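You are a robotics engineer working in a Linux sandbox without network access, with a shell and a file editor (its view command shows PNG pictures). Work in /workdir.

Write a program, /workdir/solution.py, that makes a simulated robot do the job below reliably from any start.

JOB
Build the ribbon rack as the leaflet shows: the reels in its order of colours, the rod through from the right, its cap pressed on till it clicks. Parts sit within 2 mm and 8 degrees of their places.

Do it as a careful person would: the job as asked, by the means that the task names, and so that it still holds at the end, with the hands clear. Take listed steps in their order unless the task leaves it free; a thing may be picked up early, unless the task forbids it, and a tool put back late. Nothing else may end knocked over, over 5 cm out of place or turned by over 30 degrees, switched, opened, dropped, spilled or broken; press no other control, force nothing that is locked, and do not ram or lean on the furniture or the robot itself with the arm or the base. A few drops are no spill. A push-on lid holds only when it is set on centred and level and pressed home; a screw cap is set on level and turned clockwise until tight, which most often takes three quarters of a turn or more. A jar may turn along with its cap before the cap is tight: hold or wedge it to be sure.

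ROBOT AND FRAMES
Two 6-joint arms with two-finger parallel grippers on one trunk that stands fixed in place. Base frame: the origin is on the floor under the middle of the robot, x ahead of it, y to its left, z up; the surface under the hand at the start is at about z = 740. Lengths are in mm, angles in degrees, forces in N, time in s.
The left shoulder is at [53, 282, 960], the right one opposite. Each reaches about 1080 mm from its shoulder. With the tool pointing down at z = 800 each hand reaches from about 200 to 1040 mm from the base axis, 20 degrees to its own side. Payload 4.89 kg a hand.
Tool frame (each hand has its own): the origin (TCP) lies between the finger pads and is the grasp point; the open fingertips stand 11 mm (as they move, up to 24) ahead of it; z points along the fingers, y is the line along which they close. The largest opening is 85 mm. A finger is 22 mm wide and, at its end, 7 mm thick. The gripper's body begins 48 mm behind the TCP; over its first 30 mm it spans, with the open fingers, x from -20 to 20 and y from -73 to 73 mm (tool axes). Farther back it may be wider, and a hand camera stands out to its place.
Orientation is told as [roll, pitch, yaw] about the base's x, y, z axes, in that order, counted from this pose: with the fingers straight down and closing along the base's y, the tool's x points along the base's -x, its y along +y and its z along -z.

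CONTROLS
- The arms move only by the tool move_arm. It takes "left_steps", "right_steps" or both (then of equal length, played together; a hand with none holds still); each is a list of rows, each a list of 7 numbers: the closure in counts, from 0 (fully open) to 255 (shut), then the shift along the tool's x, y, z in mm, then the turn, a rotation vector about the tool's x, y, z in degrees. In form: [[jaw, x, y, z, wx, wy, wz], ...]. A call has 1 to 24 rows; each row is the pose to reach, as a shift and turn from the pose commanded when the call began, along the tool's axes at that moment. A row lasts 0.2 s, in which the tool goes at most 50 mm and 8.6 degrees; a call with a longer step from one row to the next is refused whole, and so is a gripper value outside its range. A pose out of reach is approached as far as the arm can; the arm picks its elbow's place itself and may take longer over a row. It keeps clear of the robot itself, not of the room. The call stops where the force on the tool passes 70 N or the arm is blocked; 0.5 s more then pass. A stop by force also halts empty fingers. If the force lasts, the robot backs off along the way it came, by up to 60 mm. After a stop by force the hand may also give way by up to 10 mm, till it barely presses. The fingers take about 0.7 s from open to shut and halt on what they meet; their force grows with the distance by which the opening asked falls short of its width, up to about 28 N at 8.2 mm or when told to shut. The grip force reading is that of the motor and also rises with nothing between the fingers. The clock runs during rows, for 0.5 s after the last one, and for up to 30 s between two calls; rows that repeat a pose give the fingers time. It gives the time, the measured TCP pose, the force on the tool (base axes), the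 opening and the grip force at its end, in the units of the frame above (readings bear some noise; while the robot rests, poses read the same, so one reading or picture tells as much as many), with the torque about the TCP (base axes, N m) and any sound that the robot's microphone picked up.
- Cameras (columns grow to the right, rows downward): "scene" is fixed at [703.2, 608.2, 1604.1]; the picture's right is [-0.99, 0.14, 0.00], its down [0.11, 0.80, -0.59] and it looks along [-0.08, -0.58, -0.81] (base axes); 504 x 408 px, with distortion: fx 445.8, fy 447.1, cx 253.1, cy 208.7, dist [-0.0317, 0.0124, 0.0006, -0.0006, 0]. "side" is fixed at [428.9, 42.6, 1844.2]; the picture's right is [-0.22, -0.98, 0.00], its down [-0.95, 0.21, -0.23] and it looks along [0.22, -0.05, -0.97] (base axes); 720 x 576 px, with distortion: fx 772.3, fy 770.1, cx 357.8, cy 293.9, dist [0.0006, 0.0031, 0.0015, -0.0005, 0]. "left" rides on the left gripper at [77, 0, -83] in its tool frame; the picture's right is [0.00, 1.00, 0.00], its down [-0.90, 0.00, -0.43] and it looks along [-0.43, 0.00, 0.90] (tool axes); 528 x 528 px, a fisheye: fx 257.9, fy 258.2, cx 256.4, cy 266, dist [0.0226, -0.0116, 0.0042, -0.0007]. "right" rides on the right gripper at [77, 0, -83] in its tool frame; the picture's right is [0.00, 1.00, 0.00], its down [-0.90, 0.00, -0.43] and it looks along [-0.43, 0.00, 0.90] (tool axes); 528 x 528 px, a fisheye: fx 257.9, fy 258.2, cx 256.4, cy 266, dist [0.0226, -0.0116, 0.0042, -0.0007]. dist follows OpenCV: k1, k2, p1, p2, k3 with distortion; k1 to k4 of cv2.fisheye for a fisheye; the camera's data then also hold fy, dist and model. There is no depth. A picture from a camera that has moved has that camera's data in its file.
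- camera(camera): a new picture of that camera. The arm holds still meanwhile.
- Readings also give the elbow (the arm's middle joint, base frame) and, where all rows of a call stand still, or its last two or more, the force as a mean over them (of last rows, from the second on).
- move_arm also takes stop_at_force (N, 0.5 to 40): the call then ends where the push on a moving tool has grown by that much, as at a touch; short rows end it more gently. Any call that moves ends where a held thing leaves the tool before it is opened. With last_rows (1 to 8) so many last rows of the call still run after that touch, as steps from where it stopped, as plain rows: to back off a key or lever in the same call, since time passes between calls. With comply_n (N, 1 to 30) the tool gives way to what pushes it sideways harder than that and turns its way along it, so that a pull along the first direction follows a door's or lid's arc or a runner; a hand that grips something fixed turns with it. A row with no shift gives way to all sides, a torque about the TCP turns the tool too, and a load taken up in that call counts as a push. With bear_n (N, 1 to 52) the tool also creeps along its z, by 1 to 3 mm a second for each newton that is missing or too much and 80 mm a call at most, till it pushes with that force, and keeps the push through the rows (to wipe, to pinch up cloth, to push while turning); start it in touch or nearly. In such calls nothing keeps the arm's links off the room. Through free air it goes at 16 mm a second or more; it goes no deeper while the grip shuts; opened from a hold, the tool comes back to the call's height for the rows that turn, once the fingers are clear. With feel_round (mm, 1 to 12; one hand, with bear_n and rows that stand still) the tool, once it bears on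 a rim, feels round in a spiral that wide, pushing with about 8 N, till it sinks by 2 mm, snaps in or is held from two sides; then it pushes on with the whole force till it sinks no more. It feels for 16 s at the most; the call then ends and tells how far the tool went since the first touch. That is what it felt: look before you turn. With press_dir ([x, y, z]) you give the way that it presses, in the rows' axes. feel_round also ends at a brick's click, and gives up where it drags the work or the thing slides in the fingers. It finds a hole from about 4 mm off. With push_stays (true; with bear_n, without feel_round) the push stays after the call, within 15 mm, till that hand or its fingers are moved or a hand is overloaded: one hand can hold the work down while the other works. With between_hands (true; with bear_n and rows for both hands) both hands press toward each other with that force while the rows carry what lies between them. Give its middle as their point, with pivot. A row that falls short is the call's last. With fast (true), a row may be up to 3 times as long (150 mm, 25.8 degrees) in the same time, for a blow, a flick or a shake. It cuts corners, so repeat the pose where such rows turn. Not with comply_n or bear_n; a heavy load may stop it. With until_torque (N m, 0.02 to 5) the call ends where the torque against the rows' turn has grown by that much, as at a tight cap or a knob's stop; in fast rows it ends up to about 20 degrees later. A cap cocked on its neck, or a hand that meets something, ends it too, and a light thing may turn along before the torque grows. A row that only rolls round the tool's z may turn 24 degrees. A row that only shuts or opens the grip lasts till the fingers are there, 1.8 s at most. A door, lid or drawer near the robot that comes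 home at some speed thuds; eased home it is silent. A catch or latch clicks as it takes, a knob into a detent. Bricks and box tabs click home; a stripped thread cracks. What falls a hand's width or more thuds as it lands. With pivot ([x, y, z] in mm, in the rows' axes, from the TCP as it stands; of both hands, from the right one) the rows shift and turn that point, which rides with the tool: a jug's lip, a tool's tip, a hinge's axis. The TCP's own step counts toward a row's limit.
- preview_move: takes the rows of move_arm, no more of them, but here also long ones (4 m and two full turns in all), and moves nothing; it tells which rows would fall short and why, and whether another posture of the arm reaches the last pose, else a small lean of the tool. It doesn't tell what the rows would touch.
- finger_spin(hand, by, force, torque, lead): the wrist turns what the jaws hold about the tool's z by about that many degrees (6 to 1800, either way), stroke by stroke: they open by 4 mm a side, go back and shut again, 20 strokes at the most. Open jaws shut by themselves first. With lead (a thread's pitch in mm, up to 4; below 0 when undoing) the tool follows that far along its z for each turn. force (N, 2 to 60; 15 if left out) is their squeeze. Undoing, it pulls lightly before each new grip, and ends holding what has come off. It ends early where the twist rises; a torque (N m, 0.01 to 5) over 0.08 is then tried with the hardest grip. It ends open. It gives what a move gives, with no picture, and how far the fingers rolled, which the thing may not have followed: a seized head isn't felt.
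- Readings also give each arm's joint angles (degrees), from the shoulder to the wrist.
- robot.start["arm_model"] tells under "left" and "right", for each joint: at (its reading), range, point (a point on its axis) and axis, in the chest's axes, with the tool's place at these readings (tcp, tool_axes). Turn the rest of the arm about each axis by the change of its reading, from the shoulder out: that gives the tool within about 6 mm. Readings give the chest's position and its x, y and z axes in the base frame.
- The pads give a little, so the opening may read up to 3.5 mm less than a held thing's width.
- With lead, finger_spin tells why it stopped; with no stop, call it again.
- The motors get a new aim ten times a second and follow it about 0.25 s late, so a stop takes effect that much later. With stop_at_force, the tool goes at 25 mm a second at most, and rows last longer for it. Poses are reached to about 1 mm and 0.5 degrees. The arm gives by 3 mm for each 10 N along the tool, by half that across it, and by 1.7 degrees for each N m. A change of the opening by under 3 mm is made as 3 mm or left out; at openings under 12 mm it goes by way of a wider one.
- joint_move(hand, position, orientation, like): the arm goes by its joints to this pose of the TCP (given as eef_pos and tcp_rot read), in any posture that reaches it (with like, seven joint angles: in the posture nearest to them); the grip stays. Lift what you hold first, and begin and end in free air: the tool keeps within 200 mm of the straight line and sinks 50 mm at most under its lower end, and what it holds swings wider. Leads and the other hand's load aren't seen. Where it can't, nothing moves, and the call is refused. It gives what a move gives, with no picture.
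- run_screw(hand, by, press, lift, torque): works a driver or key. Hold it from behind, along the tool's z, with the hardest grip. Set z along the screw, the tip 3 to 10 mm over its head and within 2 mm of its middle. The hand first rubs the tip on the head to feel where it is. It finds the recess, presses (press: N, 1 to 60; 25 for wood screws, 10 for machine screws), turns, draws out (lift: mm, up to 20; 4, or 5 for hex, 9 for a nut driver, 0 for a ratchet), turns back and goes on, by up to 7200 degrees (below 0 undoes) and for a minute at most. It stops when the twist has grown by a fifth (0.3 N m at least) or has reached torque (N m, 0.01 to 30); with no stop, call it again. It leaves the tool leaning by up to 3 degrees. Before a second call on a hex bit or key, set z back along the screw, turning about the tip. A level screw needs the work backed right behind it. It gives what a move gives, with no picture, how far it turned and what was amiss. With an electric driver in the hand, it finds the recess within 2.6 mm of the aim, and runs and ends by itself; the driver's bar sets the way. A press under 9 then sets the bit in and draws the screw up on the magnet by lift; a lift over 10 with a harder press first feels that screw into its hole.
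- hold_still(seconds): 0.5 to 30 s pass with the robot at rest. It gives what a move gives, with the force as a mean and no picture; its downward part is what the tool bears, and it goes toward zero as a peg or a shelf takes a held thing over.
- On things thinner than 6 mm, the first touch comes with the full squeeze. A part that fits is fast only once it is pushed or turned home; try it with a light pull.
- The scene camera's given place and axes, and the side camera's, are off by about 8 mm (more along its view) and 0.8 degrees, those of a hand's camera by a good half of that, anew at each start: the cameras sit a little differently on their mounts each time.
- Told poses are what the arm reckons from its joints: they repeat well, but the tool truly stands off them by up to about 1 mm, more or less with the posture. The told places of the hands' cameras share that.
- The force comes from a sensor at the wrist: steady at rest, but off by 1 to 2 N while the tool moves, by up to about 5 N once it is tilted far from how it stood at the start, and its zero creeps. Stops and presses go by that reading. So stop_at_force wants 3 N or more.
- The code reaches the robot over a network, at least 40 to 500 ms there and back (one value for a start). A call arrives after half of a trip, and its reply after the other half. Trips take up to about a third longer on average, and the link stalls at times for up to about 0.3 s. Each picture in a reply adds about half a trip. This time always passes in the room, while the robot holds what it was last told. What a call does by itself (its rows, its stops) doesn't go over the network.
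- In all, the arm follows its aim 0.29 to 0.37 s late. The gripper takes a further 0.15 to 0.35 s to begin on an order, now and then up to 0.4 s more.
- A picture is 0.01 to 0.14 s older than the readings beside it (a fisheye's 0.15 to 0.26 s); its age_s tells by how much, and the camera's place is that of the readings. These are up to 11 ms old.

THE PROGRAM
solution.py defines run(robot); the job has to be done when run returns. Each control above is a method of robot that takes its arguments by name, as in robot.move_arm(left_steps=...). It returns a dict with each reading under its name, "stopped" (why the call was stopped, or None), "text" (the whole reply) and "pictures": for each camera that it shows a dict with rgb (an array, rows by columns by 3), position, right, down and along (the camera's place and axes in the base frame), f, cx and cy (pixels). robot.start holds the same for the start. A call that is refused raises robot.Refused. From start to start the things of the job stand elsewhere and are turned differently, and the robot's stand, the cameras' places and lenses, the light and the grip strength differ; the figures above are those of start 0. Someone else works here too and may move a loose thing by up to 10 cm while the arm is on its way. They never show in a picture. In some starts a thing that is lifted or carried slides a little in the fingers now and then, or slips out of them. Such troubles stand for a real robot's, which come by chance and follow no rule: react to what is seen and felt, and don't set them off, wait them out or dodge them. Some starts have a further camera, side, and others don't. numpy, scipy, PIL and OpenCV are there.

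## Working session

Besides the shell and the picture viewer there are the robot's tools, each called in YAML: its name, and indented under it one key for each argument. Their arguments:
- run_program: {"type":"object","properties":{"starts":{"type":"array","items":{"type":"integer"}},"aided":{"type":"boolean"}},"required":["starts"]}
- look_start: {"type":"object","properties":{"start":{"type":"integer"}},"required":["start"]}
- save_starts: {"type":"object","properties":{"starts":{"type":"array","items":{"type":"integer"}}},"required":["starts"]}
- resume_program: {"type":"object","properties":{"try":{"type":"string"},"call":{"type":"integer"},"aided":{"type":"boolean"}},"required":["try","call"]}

Start 0 reads:
time: 0.0
left_eef_pos: [567.1, 258.9, 1059.0]
left_tcp_rot: [0.0, 0.0, 0.0]
left_force: [0.0, 0.0, 0.0]
left_torque: [0.0, 0.0, 0.0]
left_width: 85.3
left_grasp_force: 0.0
left_joint angles: [3.0, 4.3, 0.0, 97.9, 102.2, 90.0, 3.0]
left_elbow: [91.1, 410.9, 1384.1]
right_eef_pos: [591.6, -227.6, 1091.2]
right_tcp_rot: [0.0, 0.0, -0.1]
right_force: [0.0, 0.0, 0.0]
right_torque: [0.0, 0.0, 0.0]
right_width: 85.3
right_grasp_force: 0.0
right_joint angles: [6.2, 8.2, 0.0, 88.8, 96.9, 90.0, 6.3]
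right_elbow: [119.0, -406.9, 1381.0]
chest position: [-0.1, 0.0, 960.0]
chest axes: [[1.0, 0.0, 0.0], [0.0, 1.0, 0.0], [0.0, 0.0, 1.0]]
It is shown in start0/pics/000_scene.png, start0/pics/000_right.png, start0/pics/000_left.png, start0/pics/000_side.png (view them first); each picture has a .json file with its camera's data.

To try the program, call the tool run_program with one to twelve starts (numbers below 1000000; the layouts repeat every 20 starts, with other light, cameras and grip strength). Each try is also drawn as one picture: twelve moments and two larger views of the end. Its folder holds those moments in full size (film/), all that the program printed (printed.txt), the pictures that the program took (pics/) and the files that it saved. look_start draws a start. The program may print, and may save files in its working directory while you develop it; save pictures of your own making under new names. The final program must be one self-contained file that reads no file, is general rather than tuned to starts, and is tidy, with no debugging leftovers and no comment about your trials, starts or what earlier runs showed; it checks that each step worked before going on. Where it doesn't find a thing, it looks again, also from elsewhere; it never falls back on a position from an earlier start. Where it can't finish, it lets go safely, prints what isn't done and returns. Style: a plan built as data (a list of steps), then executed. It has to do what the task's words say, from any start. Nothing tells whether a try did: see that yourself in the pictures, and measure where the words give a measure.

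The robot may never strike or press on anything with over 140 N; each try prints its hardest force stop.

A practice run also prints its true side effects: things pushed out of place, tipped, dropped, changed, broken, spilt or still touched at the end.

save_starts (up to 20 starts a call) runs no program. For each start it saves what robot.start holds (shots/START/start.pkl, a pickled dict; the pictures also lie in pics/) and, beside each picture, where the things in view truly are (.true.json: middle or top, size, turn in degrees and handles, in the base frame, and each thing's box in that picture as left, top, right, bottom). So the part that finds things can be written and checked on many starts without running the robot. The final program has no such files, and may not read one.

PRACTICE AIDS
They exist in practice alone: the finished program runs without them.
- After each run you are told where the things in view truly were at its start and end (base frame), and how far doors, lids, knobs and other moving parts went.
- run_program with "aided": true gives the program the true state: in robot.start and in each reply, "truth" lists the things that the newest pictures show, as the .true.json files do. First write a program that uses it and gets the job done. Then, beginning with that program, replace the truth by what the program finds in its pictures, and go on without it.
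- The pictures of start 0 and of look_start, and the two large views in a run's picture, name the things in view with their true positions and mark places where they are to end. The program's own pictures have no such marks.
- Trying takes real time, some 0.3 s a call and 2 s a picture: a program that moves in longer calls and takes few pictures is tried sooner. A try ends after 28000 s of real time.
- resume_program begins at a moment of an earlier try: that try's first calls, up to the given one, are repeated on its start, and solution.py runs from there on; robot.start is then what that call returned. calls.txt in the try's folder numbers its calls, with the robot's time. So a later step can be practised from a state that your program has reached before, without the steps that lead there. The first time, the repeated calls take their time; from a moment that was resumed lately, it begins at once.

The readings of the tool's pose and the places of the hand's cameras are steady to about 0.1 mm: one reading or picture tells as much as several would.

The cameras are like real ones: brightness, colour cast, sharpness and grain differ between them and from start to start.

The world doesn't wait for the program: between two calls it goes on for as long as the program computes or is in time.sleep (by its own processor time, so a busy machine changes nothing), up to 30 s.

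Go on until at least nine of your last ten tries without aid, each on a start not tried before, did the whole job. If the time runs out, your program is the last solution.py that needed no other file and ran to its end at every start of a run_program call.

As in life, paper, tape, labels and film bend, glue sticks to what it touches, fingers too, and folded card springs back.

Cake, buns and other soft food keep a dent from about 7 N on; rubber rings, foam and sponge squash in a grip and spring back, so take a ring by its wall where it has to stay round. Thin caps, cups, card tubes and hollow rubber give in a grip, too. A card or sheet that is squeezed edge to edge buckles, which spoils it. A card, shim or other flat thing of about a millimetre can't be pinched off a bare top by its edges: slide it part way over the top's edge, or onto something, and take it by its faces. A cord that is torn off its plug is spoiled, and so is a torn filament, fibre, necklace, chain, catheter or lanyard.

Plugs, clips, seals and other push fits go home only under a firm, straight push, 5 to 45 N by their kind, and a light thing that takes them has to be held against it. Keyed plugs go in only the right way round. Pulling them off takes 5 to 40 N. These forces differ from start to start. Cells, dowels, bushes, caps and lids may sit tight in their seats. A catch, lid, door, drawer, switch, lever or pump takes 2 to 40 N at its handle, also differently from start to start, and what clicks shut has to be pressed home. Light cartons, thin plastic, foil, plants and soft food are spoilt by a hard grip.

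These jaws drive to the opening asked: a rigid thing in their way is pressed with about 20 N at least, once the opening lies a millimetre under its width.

```bash
cd /workdir; ls -laR . | head -50; cat start0/pics/*.json; nproc; free -g; python3 -c "import cv2, scipy, numpy; print(cv2.__version__, scipy.__version__, numpy.__version__)"; pip list 2>/dev/null
```

```text
.:
total 16
drwxr-xr-x  4 agent agent 4096 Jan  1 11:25 .
drwxr-xr-x 22 root  root  4096 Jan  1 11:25 ..
drwxr-xr-x  2 agent agent 4096 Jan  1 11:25 pics
drwxr-xr-x  3 agent agent 4096 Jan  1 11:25 start0

./pics:
total 8
drwxr-xr-x 2 agent agent 4096 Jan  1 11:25 .
drwxr-xr-x 4 agent agent 4096 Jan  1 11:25 ..

./start0:
total 12
drwxr-xr-x 3 agent agent 4096 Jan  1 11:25 .
drwxr-xr-x 4 agent agent 4096 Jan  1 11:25 ..
drwxr-xr-x 2 agent agent 4096 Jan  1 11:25 pics

./start0/pics:
total 1520
drwxr-xr-x 2 agent agent   4096 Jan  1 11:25 .
drwxr-xr-x 3 agent agent   4096 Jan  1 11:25 ..
-rw-r--r-- 1 agent agent    272 Jan  1  1970 000_left.json
-rw-r--r-- 1 agent agent 327676 Jan  1  1970 000_left.png
-rw-r--r-- 1 agent agent    273 Jan  1  1970 000_right.json
-rw-r--r-- 1 agent agent 332369 Jan  1  1970 000_right.png
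-rw-r--r-- 1 agent agent    274 Jan  1  1970 000_scene.json
-rw-r--r-- 1 agent agent 346079 Jan  1  1970 000_scene.png
-rw-r--r-- 1 agent agent    274 Jan  1  1970 000_side.json
-rw-r--r-- 1 agent agent 519288 Jan  1  1970 000_side.png
{"position": [490.7, 258.6, 1141.2], "right": [-0.0001, 1.0, -0.0013], "down": [0.9029, 0.0006, 0.4299], "along": [0.4299, -0.0011, -0.9029], "f": 257.9, "cx": 256.4, "cy": 266.0, "fy": 258.2, "dist": [0.0226, -0.0116, 0.0042, -0.0007], "model": "fisheye", "age_s": 0.185}{"position": [514.0, -227.0, 1173.9], "right": [0.0015, 1.0, -0.0003], "down": [0.9033, -0.0013, 0.4289], "along": [0.4289, -0.0009, -0.9033], "f": 257.9, "cx": 256.4, "cy": 266.0, "fy": 258.2, "dist": [0.0226, -0.0116, 0.0042, -0.0007], "model": "fisheye", "age_s": 0.236}{"position": [703.2, 608.2, 1604.1], "right": [-0.9907, 0.1357, 0.0], "down": [0.1099, 0.802, -0.5871], "along": [-0.0797, -0.5817, -0.8095], "f": 445.8, "cx": 253.1, "cy": 208.7, "fy": 447.1, "dist": [-0.0317, 0.0124, 0.0006, -0.0006, 0], "model": "radial", "age_s": 0.101}{"position": [428.9, 42.6, 1844.2], "right": [-0.2202, -0.9755, 0.0], "down": [-0.9498, 0.2144, -0.2278], "along": [0.2222, -0.0501, -0.9737], "f": 772.3, "cx": 357.8, "cy": 293.9, "fy": 770.1, "dist": [0.0006, 0.0031, 0.0015, -0.0005, 0], "model": "radial", "age_s": 0.098}2
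               total        used        free      shared  buff/cache   available
Mem:               3           0           3           0           0           3
Swap:              0           0           0
4.12.0 1.16.1 2.3.5
```

View /workdir/start0/pics/000_scene.png

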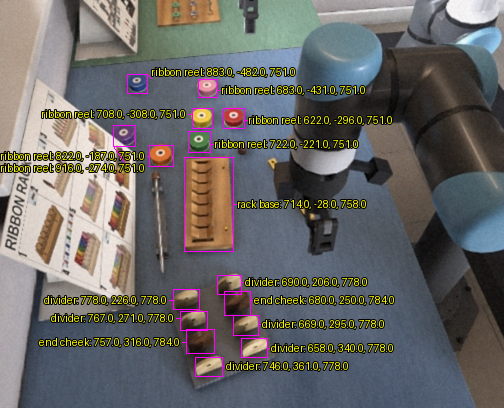

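View /workdir/start0/pics/000_right.png

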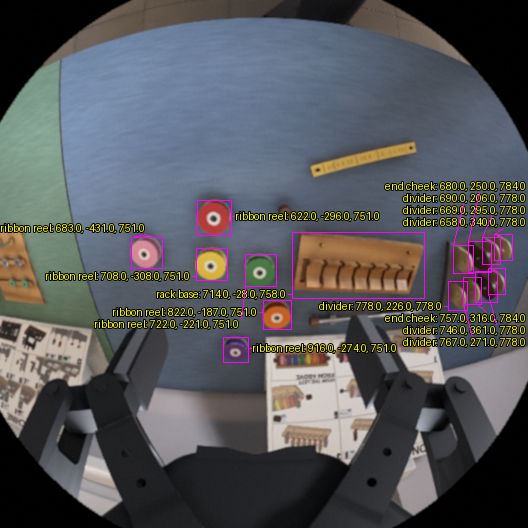

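View /workdir/start0/pics/000_left.png

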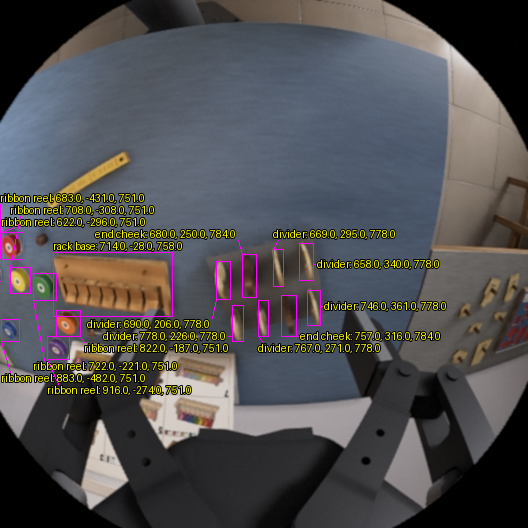

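View /workdir/start0/pics/000_side.png

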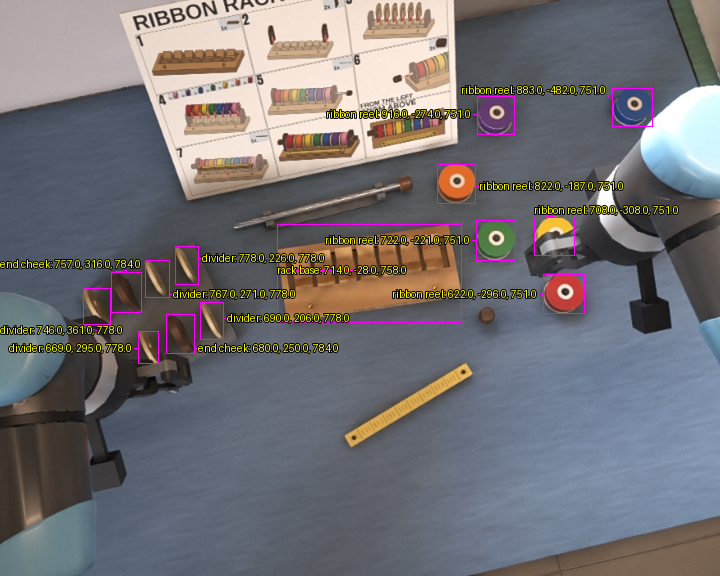

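save_starts:
  starts: [0,1,2,3,4,5,6,7,8,9,10,11,12,13,14,15,16,17,18,19]

```text
shots/0: start.pkl, pics/000_scene.true.json, pics/000_right.true.json, pics/000_left.true.json, pics/000_side.true.json
shots/1: start.pkl, pics/000_scene.true.json, pics/000_right.true.json, pics/000_left.true.json, pics/000_side.true.json
shots/2: start.pkl, pics/000_scene.true.json, pics/000_right.true.json, pics/000_left.true.json, pics/000_side.true.json
shots/3: start.pkl, pics/000_scene.true.json, pics/000_right.true.json, pics/000_left.true.json, pics/000_side.true.json
shots/4: start.pkl, pics/000_scene.true.json, pics/000_right.true.json, pics/000_left.true.json, pics/000_side.true.json
shots/5: start.pkl, pics/000_scene.true.json, pics/000_right.true.json, pics/000_left.true.json, pics/000_side.true.json
shots/6: start.pkl, pics/000_scene.true.json, pics/000_right.true.json, pics/000_left.true.json, pics/000_side.true.json
shots/7: start.pkl, pics/000_scene.true.json, pics/000_right.true.json, pics/000_left.true.json, pics/000_side.true.json
shots/8: start.pkl, pics/000_scene.true.json, pics/000_right.true.json, pics/000_left.true.json, pics/000_side.true.json
shots/9: start.pkl, pics/000_scene.true.json, pics/000_right.true.json, pics/000_left.true.json, pics/000_side.true.json
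shots/10: start.pkl, pics/000_scene.true.json, pics/000_right.true.json, pics/000_left.true.json, pics/000_side.true.json
shots/11: start.pkl, pics/000_scene.true.json, pics/000_right.true.json, pics/000_left.true.json, pics/000_side.true.json
shots/12: start.pkl, pics/000_scene.true.json, pics/000_right.true.json, pics/000_left.true.json, pics/000_side.true.json
shots/13: start.pkl, pics/000_scene.true.json, pics/000_right.true.json, pics/000_left.true.json, pics/000_side.true.json
shots/14: start.pkl, pics/000_scene.true.json, pics/000_right.true.json, pics/000_left.true.json, pics/000_side.true.json
shots/15: start.pkl, pics/000_scene.true.json, pics/000_right.true.json, pics/000_left.true.json, pics/000_side.true.json
shots/16: start.pkl, pics/000_scene.true.json, pics/000_right.true.json, pics/000_left.true.json, pics/000_side.true.json
shots/17: start.pkl, pics/000_scene.true.json, pics/000_right.true.json, pics/000_left.true.json, pics/000_side.true.json
shots/18: start.pkl, pics/000_scene.true.json, pics/000_right.true.json, pics/000_left.true.json, pics/000_side.true.json
shots/19: start.pkl, pics/000_scene.true.json, pics/000_right.true.json, pics/000_left.true.json, pics/000_side.true.json
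```

```bash
cd /workdir; ls shots/0 shots/0/pics; cat shots/0/pics/000_side.true.json; echo; python3 -c "
import pickle
d=pickle.load(open('shots/0/start.pkl','rb'))
for k,v in d.items():
    if k=='pictures':
        for c,p in v.items(): print(c,{a:(b if a!='rgb' else b.shape) for a,b in p.items()})
    else: print(k,':',v)
"
```

```text
shots/0:
pics
start.pkl

shots/0/pics:
000_left.json
000_left.png
000_left.true.json
000_right.json
000_right.png
000_right.true.json
000_scene.json
000_scene.png
000_scene.true.json
000_side.json
000_side.png
000_side.true.json
{"time_s": 0.0, "things": [{"name": "rack base", "centre": [714.0, -28.0, 758.0], "size": [254.0, 106.0, 36.0], "yaw": -94.0, "tilt": 0, "foot_top_z": [740.0, 776.0], "box": [277, 224, 461, 322]}, {"name": "end cheek", "centre": [757.0, 316.0, 784.0], "size": [9.0, 48.0, 78.0], "yaw": -77.0, "tilt": 0, "foot_top_z": [745.0, 823.0], "box": [111, 272, 141, 312]}, {"name": "divider", "centre": [658.0, 340.0, 778.0], "size": [5.0, 48.0, 66.0], "yaw": -77.0, "tilt": 0, "foot_top_z": [745.0, 811.0]}, {"name": "divider", "centre": [669.0, 295.0, 778.0], "size": [5.0, 48.0, 66.0], "yaw": -77.0, "tilt": 0, "foot_top_z": [745.0, 811.0], "box": [138, 331, 158, 363]}, {"name": "divider", "centre": [690.0, 206.0, 778.0], "size": [5.0, 48.0, 66.0], "yaw": -77.0, "tilt": 0, "foot_top_z": [745.0, 811.0], "box": [200, 302, 223, 339]}, {"name": "divider", "centre": [746.0, 361.0, 778.0], "size": [5.0, 48.0, 66.0], "yaw": -77.0, "tilt": 0, "foot_top_z": [745.0, 811.0], "box": [83, 288, 110, 324]}, {"name": "divider", "centre": [767.0, 271.0, 778.0], "size": [5.0, 48.0, 66.0], "yaw": -77.0, "tilt": 0, "foot_top_z": [745.0, 811.0], "box": [145, 260, 169, 297]}, {"name": "divider", "centre": [778.0, 226.0, 778.0], "size": [5.0, 48.0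, 66.0], "yaw": -77.0, "tilt": 0, "foot_top_z": [745.0, 811.0], "box": [175, 246, 198, 284]}, {"name": "end cheek", "centre": [680.0, 250.0, 784.0], "size": [9.0, 48.0, 78.0], "yaw": -77.0, "tilt": 0, "foot_top_z": [745.0, 823.0], "box": [166, 314, 194, 353]}, {"name": "ribbon reel", "centre": [622.0, -296.0, 751.0], "size": [54.0, 54.0, 22.0], "yaw": 94.0, "tilt": 0, "foot_top_z": [740.0, 762.0], "box": [543, 274, 584, 313]}, {"name": "ribbon reel", "centre": [822.0, -187.0, 751.0], "size": [54.0, 54.0, 22.0], "yaw": 90.0, "tilt": 0, "foot_top_z": [740.0, 762.0], "box": [437, 164, 475, 203]}, {"name": "ribbon reel", "centre": [708.0, -308.0, 751.0], "size": [54.0, 54.0, 22.0], "yaw": 156.0, "tilt": 0, "foot_top_z": [740.0, 762.0], "box": [534, 217, 574, 255]}, {"name": "ribbon reel", "centre": [722.0, -221.0, 751.0], "size": [54.0, 54.0, 22.0], "yaw": -170.0, "tilt": 0, "foot_top_z": [740.0, 762.0], "box": [476, 220, 515, 260]}, {"name": "ribbon reel", "centre": [883.0, -482.0, 751.0], "size": [54.0, 54.0, 22.0], "yaw": -123.0, "tilt": 0, "foot_top_z": [740.0, 762.0], "box": [612, 88, 652, 126]}, {"name": "ribbon reel", "centre": [916.0, -274.0, 751.0], "size": [54.0, 54.0, 22.0], "yaw": 147.0, "tilt": 0, "foot_top_z": [740.0, 762.0], "box": [477, 96, 514, 134]}, {"name": "ribbon reel", "centre": [683.0, -431.0, 751.0], "size": [54.0, 54.0, 22.0], "yaw": 67.0, "tilt": 0, "foot_top_z": [740.0, 762.0]}]}
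stopped : None
text : time: 0.0
left_eef_pos: [567.1, 258.9, 1059.0]
left_tcp_rot: [0.0, 0.0, 0.0]
left_force: [0.0, 0.0, 0.0]
left_torque: [0.0, 0.0, 0.0]
left_width: 85.3
left_grasp_force: 0.0
left_joint angles: [3.0, 4.3, 0.0, 97.9, 102.2, 90.0, 3.0]
left_elbow: [91.1, 410.9, 1384.1]
right_eef_pos: [591.6, -227.6, 1091.2]
right_tcp_rot: [0.0, 0.0, -0.1]
right_force: [0.0, 0.0, 0.0]
right_torque: [0.0, 0.0, 0.0]
right_width: 85.3
right_grasp_force: 0.0
right_joint angles: [6.2, 8.2, 0.0, 88.8, 96.9, 90.0, 6.3]
right_elbow: [119.0, -406.9, 1381.0]
chest position: [-0.1, 0.0, 960.0]
chest axes: [[1.0, 0.0, 0.0], [0.0, 1.0, 0.0], [0.0, 0.0, 1.0]]
time : 0.0
left_eef_pos : [567.1, 258.9, 1059.0]
left_tcp_rot : [0.0, 0.0, 0.0]
left_force : [0.0, 0.0, 0.0]
left_torque : [0.0, 0.0, 0.0]
left_width : 85.3
left_grasp_force : 0.0
left_joint angles : [3.0, 4.3, 0.0, 97.9, 102.2, 90.0, 3.0]
left_elbow : [91.1, 410.9, 1384.1]
right_eef_pos : [591.6, -227.6, 1091.2]
right_tcp_rot : [0.0, 0.0, -0.1]
right_force : [0.0, 0.0, 0.0]
right_torque : [0.0, 0.0, 0.0]
right_width : 85.3
right_grasp_force : 0.0
right_joint angles : [6.2, 8.2, 0.0, 88.8, 96.9, 90.0, 6.3]
right_elbow : [119.0, -406.9, 1381.0]
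chest position : [-0.1, 0.0, 960.0]
chest axes : [[1.0, 0.0, 0.0], [0.0, 1.0, 0.0], [0.0, 0.0, 1.0]]
scene {'position': array([ 703.2,  608.2, 1604.1]), 'right': array([-0.9907,  0.1357,  0.    ]), 'down': array([ 0.1099,  0.802 , -0.5871]), 'along': array([-0.0797, -0.5817, -0.8095]), 'f': 445.8, 'cx': 253.1, 'cy': 208.7, 'fy': 447.1, 'dist': array([-0.0317,  0.0124,  0.0006, -0.0006,  0.    ]), 'model': 'radial', 'age_s': 0.101, 'rgb': (408, 504, 3)}
right {'position': array([ 514. , -227. , 1173.9]), 'right': array([ 1.5e-03,  1.0e+00, -3.0e-04]), 'down': array([ 0.9033, -0.0013,  0.4289]), 'along': array([ 4.289e-01, -9.000e-04, -9.033e-01]), 'f': 257.9, 'cx': 256.4, 'cy': 266.0, 'fy': 258.2, 'dist': array([ 0.0226, -0.0116,  0.0042, -0.0007]), 'model': 'fisheye', 'age_s': 0.236, 'rgb': (528, 528, 3)}
left {'position': array([ 490.7,  258.6, 1141.2]), 'right': array([-1.0e-04,  1.0e+00, -1.3e-03]), 'down': array([9.029e-01, 6.000e-04, 4.299e-01]), 'along': array([ 0.4299, -0.0011, -0.9029]), 'f': 257.9, 'cx': 256.4, 'cy': 266.0, 'fy': 258.2, 'dist': array([ 0.0226, -0.0116,  0.0042, -0.0007]), 'model': 'fisheye', 'age_s': 0.185, 'rgb': (528, 528, 3)}
side {'position': array([ 428.9,   42.6, 1844.2]), 'right': array([-0.2202, -0.9755,  0.    ]), 'down': array([-0.9498,  0.2144, -0.2278]), 'along': array([ 0.2222, -0.0501, -0.9737]), 'f': 772.3, 'cx': 357.8, 'cy': 293.9, 'fy': 770.1, 'dist': array([ 0.0006,  0.0031,  0.0015, -0.0005,  0.    ]), 'model': 'radial', 'age_s': 0.098, 'rgb': (576, 720, 3)}
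arm_model : {'left': {'at': [3.03, 4.26, 0.0, 97.93, 102.23, 89.97, 3.04], 'range': [[-170.0, 170.0], [-95.0, 112.0], [0.0, 0.0], [2.0, 164.0], [-66.0, 273.0], [-170.0, 170.0], [-175.0, 175.0]], 'point': [[60.0, 420.0, 0.0], [52.7, 282.2, 0.0], [52.7, 282.2, 0.0], [91.2, 411.3, 423.8], [473.8, 391.1, 341.0], [467.1, 264.3, 341.0], [567.0, 258.9, 241.1]], 'axis': [[0.0, 0.0, -1.0], [0.0529, 0.9986, 0.0], [0.0, 0.0, 0.0], [0.0529, 0.9986, 0.0], [-0.0529, -0.9986, 0.0], [0.9986, -0.0529, 0.0007], [-0.0006, 0.0006, 1.0]], 'slides': [False, False, False, False, False, False, False], 'tcp': [567.1, 258.8, 99.0], 'tool_axes': [[-1.0, -0.0002, -0.0006], [-0.0002, 1.0, -0.0006], [0.0006, -0.0006, -1.0]]}, 'right': {'at': [6.2, 8.15, 0.0, 88.79, 96.91, 89.96, 6.28], 'range': [[-170.0, 170.0], [-95.0, 112.0], [0.0, 0.0], [2.0, 164.0], [-66.0, 273.0], [-170.0, 170.0], [-175.0, 175.0]], 'point': [[60.0, -420.0, 0.0], [45.1, -282.8, 0.0], [45.1, -282.8, 0.0], [119.2, -406.5, 420.7], [506.0, -364.5, 373.3], [492.3, -238.3, 373.3], [591.7, -227.4, 273.3]], 'axis': [[0.0, 0.0, 1.0], [-0.108, 0.9942, 0.0], [0.0, 0.0, 0.0], [-0.108, 0.9942, 0.0], [0.108, -0.9942, 0.0], [-0.9942, -0.108, 0.0005], [-0.0006, 0.0006, -1.0]], 'slides': [False, False, False, False, False, False, False], 'tcp': [591.6, -227.3, 131.2], 'tool_axes': [[-1.0, 0.0013, 0.0006], [0.0013, 1.0, 0.0006], [-0.0006, 0.0006, -1.0]]}}
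```

View /workdir/shots/0/pics/000_side.png

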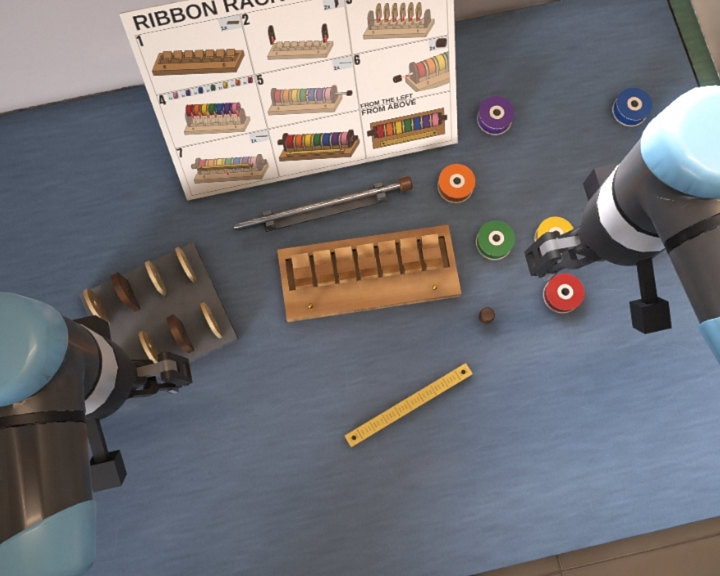

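```bash
cd /workdir; mkdir -p v; python3 -c "
import cv2,numpy as np
for g in range(5):
    ims=[cv2.imread(f'shots/{i}/pics/000_side.png') for i in range(g*4,g*4+4)]
    print([im.shape for im in ims])
    ims=[cv2.resize(i,(720,576)) for i in ims]
    cv2.imwrite(f'v/side{g}.png',np.vstack([np.hstack(ims[:2]),np.hstack(ims[2:])]))
im=cv2.imread('shots/0/pics/000_side.png')
cv2.imwrite('v/leaf.png',cv2.resize(im[0:210,110:470],None,fx=4,fy=4,interpolation=cv2.INTER_CUBIC))
"
python3 -c "
import json,glob
for s in range(20):
    names={}
    for f in glob.glob(f'shots/{s}/pics/*.true.json'):
        for t in json.load(open(f))['things']:
            names[(t['name'],tuple(t['centre']))]=t
    print('---',s)
    for k,t in sorted(names.items()):
        print('  ',t['name'],t['centre'],t['size'],t['yaw'],t['foot_top_z'],{a:b for a,b in t.items() if a not in ('name','centre','size','yaw','foot_top_z','box','tilt')})
" | head -120
```

```text
[(576, 720, 3), (576, 720, 3), (576, 720, 3), (576, 720, 3)]
[(576, 720, 3), (576, 720, 3), (576, 720, 3), (576, 720, 3)]
[(576, 720, 3), (576, 720, 3), (576, 720, 3), (576, 720, 3)]
[(576, 720, 3), (576, 720, 3), (576, 720, 3), (576, 720, 3)]
[(576, 720, 3), (576, 720, 3), (576, 720, 3), (576, 720, 3)]
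--- 0
   divider [658.0, 340.0, 778.0] [5.0, 48.0, 66.0] -77.0 [745.0, 811.0] {}
   divider [669.0, 295.0, 778.0] [5.0, 48.0, 66.0] -77.0 [745.0, 811.0] {}
   divider [690.0, 206.0, 778.0] [5.0, 48.0, 66.0] -77.0 [745.0, 811.0] {}
   divider [746.0, 361.0, 778.0] [5.0, 48.0, 66.0] -77.0 [745.0, 811.0] {}
   divider [767.0, 271.0, 778.0] [5.0, 48.0, 66.0] -77.0 [745.0, 811.0] {}
   divider [778.0, 226.0, 778.0] [5.0, 48.0, 66.0] -77.0 [745.0, 811.0] {}
   end cheek [680.0, 250.0, 784.0] [9.0, 48.0, 78.0] -77.0 [745.0, 823.0] {}
   end cheek [757.0, 316.0, 784.0] [9.0, 48.0, 78.0] -77.0 [745.0, 823.0] {}
   rack base [714.0, -28.0, 758.0] [254.0, 106.0, 36.0] -94.0 [740.0, 776.0] {}
   ribbon reel [622.0, -296.0, 751.0] [54.0, 54.0, 22.0] 94.0 [740.0, 762.0] {}
   ribbon reel [683.0, -431.0, 751.0] [54.0, 54.0, 22.0] 67.0 [740.0, 762.0] {}
   ribbon reel [708.0, -308.0, 751.0] [54.0, 54.0, 22.0] 156.0 [740.0, 762.0] {}
   ribbon reel [722.0, -221.0, 751.0] [54.0, 54.0, 22.0] -170.0 [740.0, 762.0] {}
   ribbon reel [822.0, -187.0, 751.0] [54.0, 54.0, 22.0] 90.0 [740.0, 762.0] {}
   ribbon reel [883.0, -482.0, 751.0] [54.0, 54.0, 22.0] -123.0 [740.0, 762.0] {}
   ribbon reel [916.0, -274.0, 751.0] [54.0, 54.0, 22.0] 147.0 [740.0, 762.0] {}
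--- 1
   divider [554.0, 260.0, 778.0] [5.0, 48.0, 66.0] -92.0 [745.0, 811.0] {}
   divider [557.0, 352.0, 778.0] [5.0, 48.0, 66.0] -92.0 [745.0, 811.0] {}
   divider [558.0, 398.0, 778.0] [5.0, 48.0, 66.0] -92.0 [745.0, 811.0] {}
   divider [644.0, 258.0, 778.0] [5.0, 48.0, 66.0] -92.0 [745.0, 811.0] {}
   divider [646.0, 304.0, 778.0] [5.0, 48.0, 66.0] -92.0 [745.0, 811.0] {}
   divider [648.0, 396.0, 778.0] [5.0, 48.0, 66.0] -92.0 [745.0, 811.0] {}
   end cheek [556.0, 306.0, 784.0] [9.0, 48.0, 78.0] -92.0 [745.0, 823.0] {}
   end cheek [647.0, 350.0, 784.0] [9.0, 48.0, 78.0] -92.0 [745.0, 823.0] {}
   rack base [676.0, -6.0, 758.0] [254.0, 106.0, 36.0] -99.0 [740.0, 776.0] {}
   ribbon reel [442.0, -148.0, 751.0] [54.0, 54.0, 22.0] 107.0 [740.0, 762.0] {}
   ribbon reel [499.0, -470.0, 751.0] [54.0, 54.0, 22.0] 59.0 [740.0, 762.0] {}
   ribbon reel [629.0, -400.0, 751.0] [54.0, 54.0, 22.0] 97.0 [740.0, 762.0] {}
   ribbon reel [644.0, -216.0, 751.0] [54.0, 54.0, 22.0] 76.0 [740.0, 762.0] {}
   ribbon reel [664.0, -303.0, 751.0] [54.0, 54.0, 22.0] -134.0 [740.0, 762.0] {}
   ribbon reel [781.0, -223.0, 751.0] [54.0, 54.0, 22.0] -122.0 [740.0, 762.0] {}
   ribbon reel [851.0, -358.0, 751.0] [54.0, 54.0, 22.0] 46.0 [740.0, 762.0] {}
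--- 2
   divider [644.0, 324.0, 778.0] [5.0, 48.0, 66.0] -82.0 [745.0, 811.0] {}
   divider [650.0, 278.0, 778.0] [5.0, 48.0, 66.0] -82.0 [745.0, 811.0] {}
   divider [663.0, 187.0, 778.0] [5.0, 48.0, 66.0] -82.0 [745.0, 811.0] {}
   divider [733.0, 336.0, 778.0] [5.0, 48.0, 66.0] -82.0 [745.0, 811.0] {}
   divider [746.0, 245.0, 778.0] [5.0, 48.0, 66.0] -82.0 [745.0, 811.0] {}
   divider [752.0, 200.0, 778.0] [5.0, 48.0, 66.0] -82.0 [745.0, 811.0] {}
   end cheek [657.0, 233.0, 784.0] [9.0, 48.0, 78.0] -82.0 [745.0, 823.0] {}
   end cheek [739.0, 291.0, 784.0] [9.0, 48.0, 78.0] -82.0 [745.0, 823.0] {}
   rack base [662.0, 3.0, 758.0] [254.0, 106.0, 36.0] -90.0 [740.0, 776.0] {}
   ribbon reel [503.0, -71.0, 751.0] [54.0, 54.0, 22.0] -63.0 [740.0, 762.0] {}
   ribbon reel [509.0, -348.0, 751.0] [54.0, 54.0, 22.0] 171.0 [740.0, 762.0] {}
   ribbon reel [546.0, -250.0, 751.0] [54.0, 54.0, 22.0] 83.0 [740.0, 762.0] {}
   ribbon reel [672.0, -322.0, 751.0] [54.0, 54.0, 22.0] -163.0 [740.0, 762.0] {}
   ribbon reel [709.0, -460.0, 751.0] [54.0, 54.0, 22.0] -12.0 [740.0, 762.0] {}
   ribbon reel [729.0, -200.0, 751.0] [54.0, 54.0, 22.0] 136.0 [740.0, 762.0] {}
   ribbon reel [848.0, -269.0, 751.0] [54.0, 54.0, 22.0] -36.0 [740.0, 762.0] {}
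--- 3
   divider [636.0, 381.0, 778.0] [5.0, 48.0, 66.0] -67.0 [745.0, 811.0] {}
   divider [654.0, 339.0, 778.0] [5.0, 48.0, 66.0] -67.0 [745.0, 811.0] {}
   divider [690.0, 254.0, 778.0] [5.0, 48.0, 66.0] -67.0 [745.0, 811.0] {}
   divider [719.0, 417.0, 778.0] [5.0, 48.0, 66.0] -67.0 [745.0, 811.0] {}
   divider [755.0, 332.0, 778.0] [5.0, 48.0, 66.0] -67.0 [745.0, 811.0] {}
   divider [773.0, 290.0, 778.0] [5.0, 48.0, 66.0] -67.0 [745.0, 811.0] {}
   end cheek [672.0, 297.0, 784.0] [9.0, 48.0, 78.0] -67.0 [745.0, 823.0] {}
   end cheek [737.0, 374.0, 784.0] [9.0, 48.0, 78.0] -67.0 [745.0, 823.0] {}
   rack base [603.0, -2.0, 758.0] [254.0, 106.0, 36.0] 171.0 [740.0, 776.0] {}
   ribbon reel [410.0, -352.0, 751.0] [54.0, 54.0, 22.0] 78.0 [740.0, 762.0] {}
   ribbon reel [540.0, -192.0, 751.0] [54.0, 54.0, 22.0] 31.0 [740.0, 762.0] {}
   ribbon reel [587.0, -394.0, 751.0] [54.0, 54.0, 22.0] 107.0 [740.0, 762.0] {}
   ribbon reel [651.0, -305.0, 751.0] [54.0, 54.0, 22.0] 172.0 [740.0, 762.0] {}
   ribbon reel [707.0, -148.0, 751.0] [54.0, 54.0, 22.0] -35.0 [740.0, 762.0] {}
   ribbon reel [740.0, -453.0, 751.0] [54.0, 54.0, 22.0] -114.0 [740.0, 762.0] {}
   ribbon reel [780.0, -310.0, 751.0] [54.0, 54.0, 22.0] -139.0 [740.0, 762.0] {}
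--- 4
   divider [682.0, 225.0, 778.0] [5.0, 48.0, 66.0] -85.0 [745.0, 811.0] {}
   divider [686.0, 180.0, 778.0] [5.0, 48.0, 66.0] -85.0 [745.0, 811.0] {}
   divider [693.0, 88.0, 778.0] [5.0, 48.0, 66.0] -85.0 [745.0, 811.0] {}
   divider [772.0, 233.0, 778.0] [5.0, 48.0, 66.0] -85.0 [745.0, 811.0] {}
   divider [779.0, 141.0, 778.0] [5.0, 48.0, 66.0] -85.0 [745.0, 811.0] {}
   divider [783.0, 95.0, 778.0] [5.0, 48.0, 66.0] -85.0 [745.0, 811.0] {}
   end cheek [690.0, 134.0, 784.0] [9.0, 48.0, 78.0] -85.0 [745.0, 823.0] {}
   end cheek [775.0, 187.0, 784.0] [9.0, 48.0, 78.0] -85.0 [745.0, 823.0] {}
   rack base [718.0, -89.0, 758.0] [254.0, 106.0, 36.0] -86.0 [740.0, 776.0] {}
   ribbon reel [548.0, -501.0, 751.0] [54.0, 54.0, 22.0] 49.0 [740.0, 762.0] {}
   ribbon reel [600.0, -358.0, 751.0] [54.0, 54.0, 22.0] 142.0 [740.0, 762.0] {}
   ribbon reel [602.0, -161.0, 751.0] [54.0, 54.0, 22.0] 84.0 [740.0, 762.0] {}
   ribbon reel [697.0, -414.0, 751.0] [54.0, 54.0, 22.0] -122.0 [740.0, 762.0] {}
   ribbon reel [742.0, -539.0, 751.0] [54.0, 54.0, 22.0] -16.0 [740.0, 762.0] {}
   ribbon reel [790.0, -292.0, 751.0] [54.0, 54.0, 22.0] -176.0 [740.0, 762.0] {}
   ribbon reel [880.0, -397.0, 751.0] [54.0, 54.0, 22.0] 35.0 [740.0, 762.0] {}
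--- 5
   divider [757.0, 324.0, 778.0] [5.0, 48.0, 66.0] -102.0 [745.0, 811.0] {}
   divider [776.0, 414.0, 778.0] [5.0, 48.0, 66.0] -102.0 [745.0, 811.0] {}
   divider [785.0, 459.0, 778.0] [5.0, 48.0, 66.0] -102.0 [745.0, 811.0] {}
   divider [845.0, 306.0, 778.0] [5.0, 48.0, 66.0] -102.0 [745.0, 811.0] {}
   divider [854.0, 351.0, 778.0] [5.0, 48.0, 66.0] -102.0 [745.0, 811.0] {}
   divider [873.0, 441.0, 778.0] [5.0, 48.0, 66.0] -102.0 [745.0, 811.0] {}
   end cheek [766.0, 369.0, 784.0] [9.0, 48.0, 78.0] -102.0 [745.0, 823.0] {}
   end cheek [864.0, 396.0, 784.0] [9.0, 48.0, 78.0] -102.0 [745.0, 823.0] {}
   rack base [729.0, 66.0, 758.0] [254.0, 106.0, 36.0] -92.0 [740.0, 776.0] {}
   ribbon reel [469.0, -272.0, 751.0] [54.0, 54.0, 22.0] -63.0 [740.0, 762.0] {}
   ribbon reel [515.0, -185.0, 751.0] [54.0, 54.0, 22.0] -9.0 [740.0, 762.0] {}
   ribbon reel [730.0, -126.0, 751.0] [54.0, 54.0, 22.0] 89.0 [740.0, 762.0] {}
   ribbon reel [743.0, -249.0, 751.0] [54.0, 54.0, 22.0] -160.0 [740.0, 762.0] {}
   ribbon reel [755.0, -374.0, 751.0] [54.0, 54.0, 22.0] -116.0 [740.0, 762.0] {}
   ribbon reel [847.0, -239.0, 751.0] [54.0, 54.0, 22.0] 17.0 [740.0, 762.0] {}
   ribbon reel [848.0, -104.0, 751.0] [54.0, 54.0, 22.0] 87.0 [740.0, 762.0] {}
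--- 6
   divider [686.0, 241.0, 778.0] [5.0, 48.0, 66.0] -106.0 [745.0, 811.0] {}
   divider [711.0, 330.0, 778.0] [5.0, 48.0, 66.0] -106.0 [745.0, 811.0] {}
   divider [723.0, 374.0, 778.0] [5.0, 48.0, 66.0] -106.0 [745.0, 811.0] {}
   divider [773.0, 217.0, 778.0] [5.0, 48.0, 66.0] -106.0 [745.0, 811.0] {}
   divider [785.0, 262.0, 778.0] [5.0, 48.0, 66.0] -106.0 [745.0, 811.0] {}
   divider [810.0, 350.0, 778.0] [5.0, 48.0, 66.0] -106.0 [745.0, 811.0] {}
   end cheek [699.0, 286.0, 784.0] [9.0, 48.0, 78.0] -106.0 [745.0, 823.0] {}
   end cheek [798.0, 306.0, 784.0] [9.0, 48.0, 78.0] -106.0 [745.0, 823.0] {}
   rack base [735.0, -17.0, 758.0] [254.0, 106.0, 36.0] -90.0 [740.0, 776.0] {}
   ribbon reel [587.0, -315.0, 751.0] [54.0, 54.0, 22.0] 72.0 [740.0, 762.0] {}
   ribbon reel [591.0, -202.0, 751.0] [54.0, 54.0, 22.0] 115.0 [740.0, 762.0] {}
   ribbon reel [613.0, -461.0, 751.0] [54.0, 54.0, 22.0] -17.0 [740.0, 762.0] {}
   ribbon reel [759.0, -237.0, 751.0] [54.0, 54.0, 22.0] 106.0 [740.0, 762.0] {}
   ribbon reel [760.0, -465.0, 751.0] [54.0, 54.0, 22.0] -105.0 [740.0, 762.0] {}
   ribbon reel [879.0, -250.0, 751.0] [54.0, 54.0, 22.0] 88.0 [740.0, 762.0] {}
   ribbon reel [889.0, -383.0, 751.0] [54.0, 54.0, 22.0] -156.0 [740.0, 762.0] {}
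--- 7Traceback (most recent call last):
  File "<string>", line 10, in <module>
    print('  ',t['name'],t['centre'],t['size'],t['yaw'],t['foot_top_z'],{a:b for a,b in t.items() if a not in ('name','centre','size','yaw','foot_top_z','box','tilt')})
    ~~~~~^^^^^^^^^^^^^^^^^^^^^^^^^^^^^^^^^^^^^^^^^^^^^^^^^^^^^^^^^^^^^^^^^^^^^^^^^^^^^^^^^^^^^^^^^^^^^^^^^^^^^^^^^^^^^^^^^^^^^^^^^^^^^^^^^^^^^^^^^^^^^^^^^^^^^^^^^^^^^^^
BrokenPipeError: [Errno 32] Broken pipe
```

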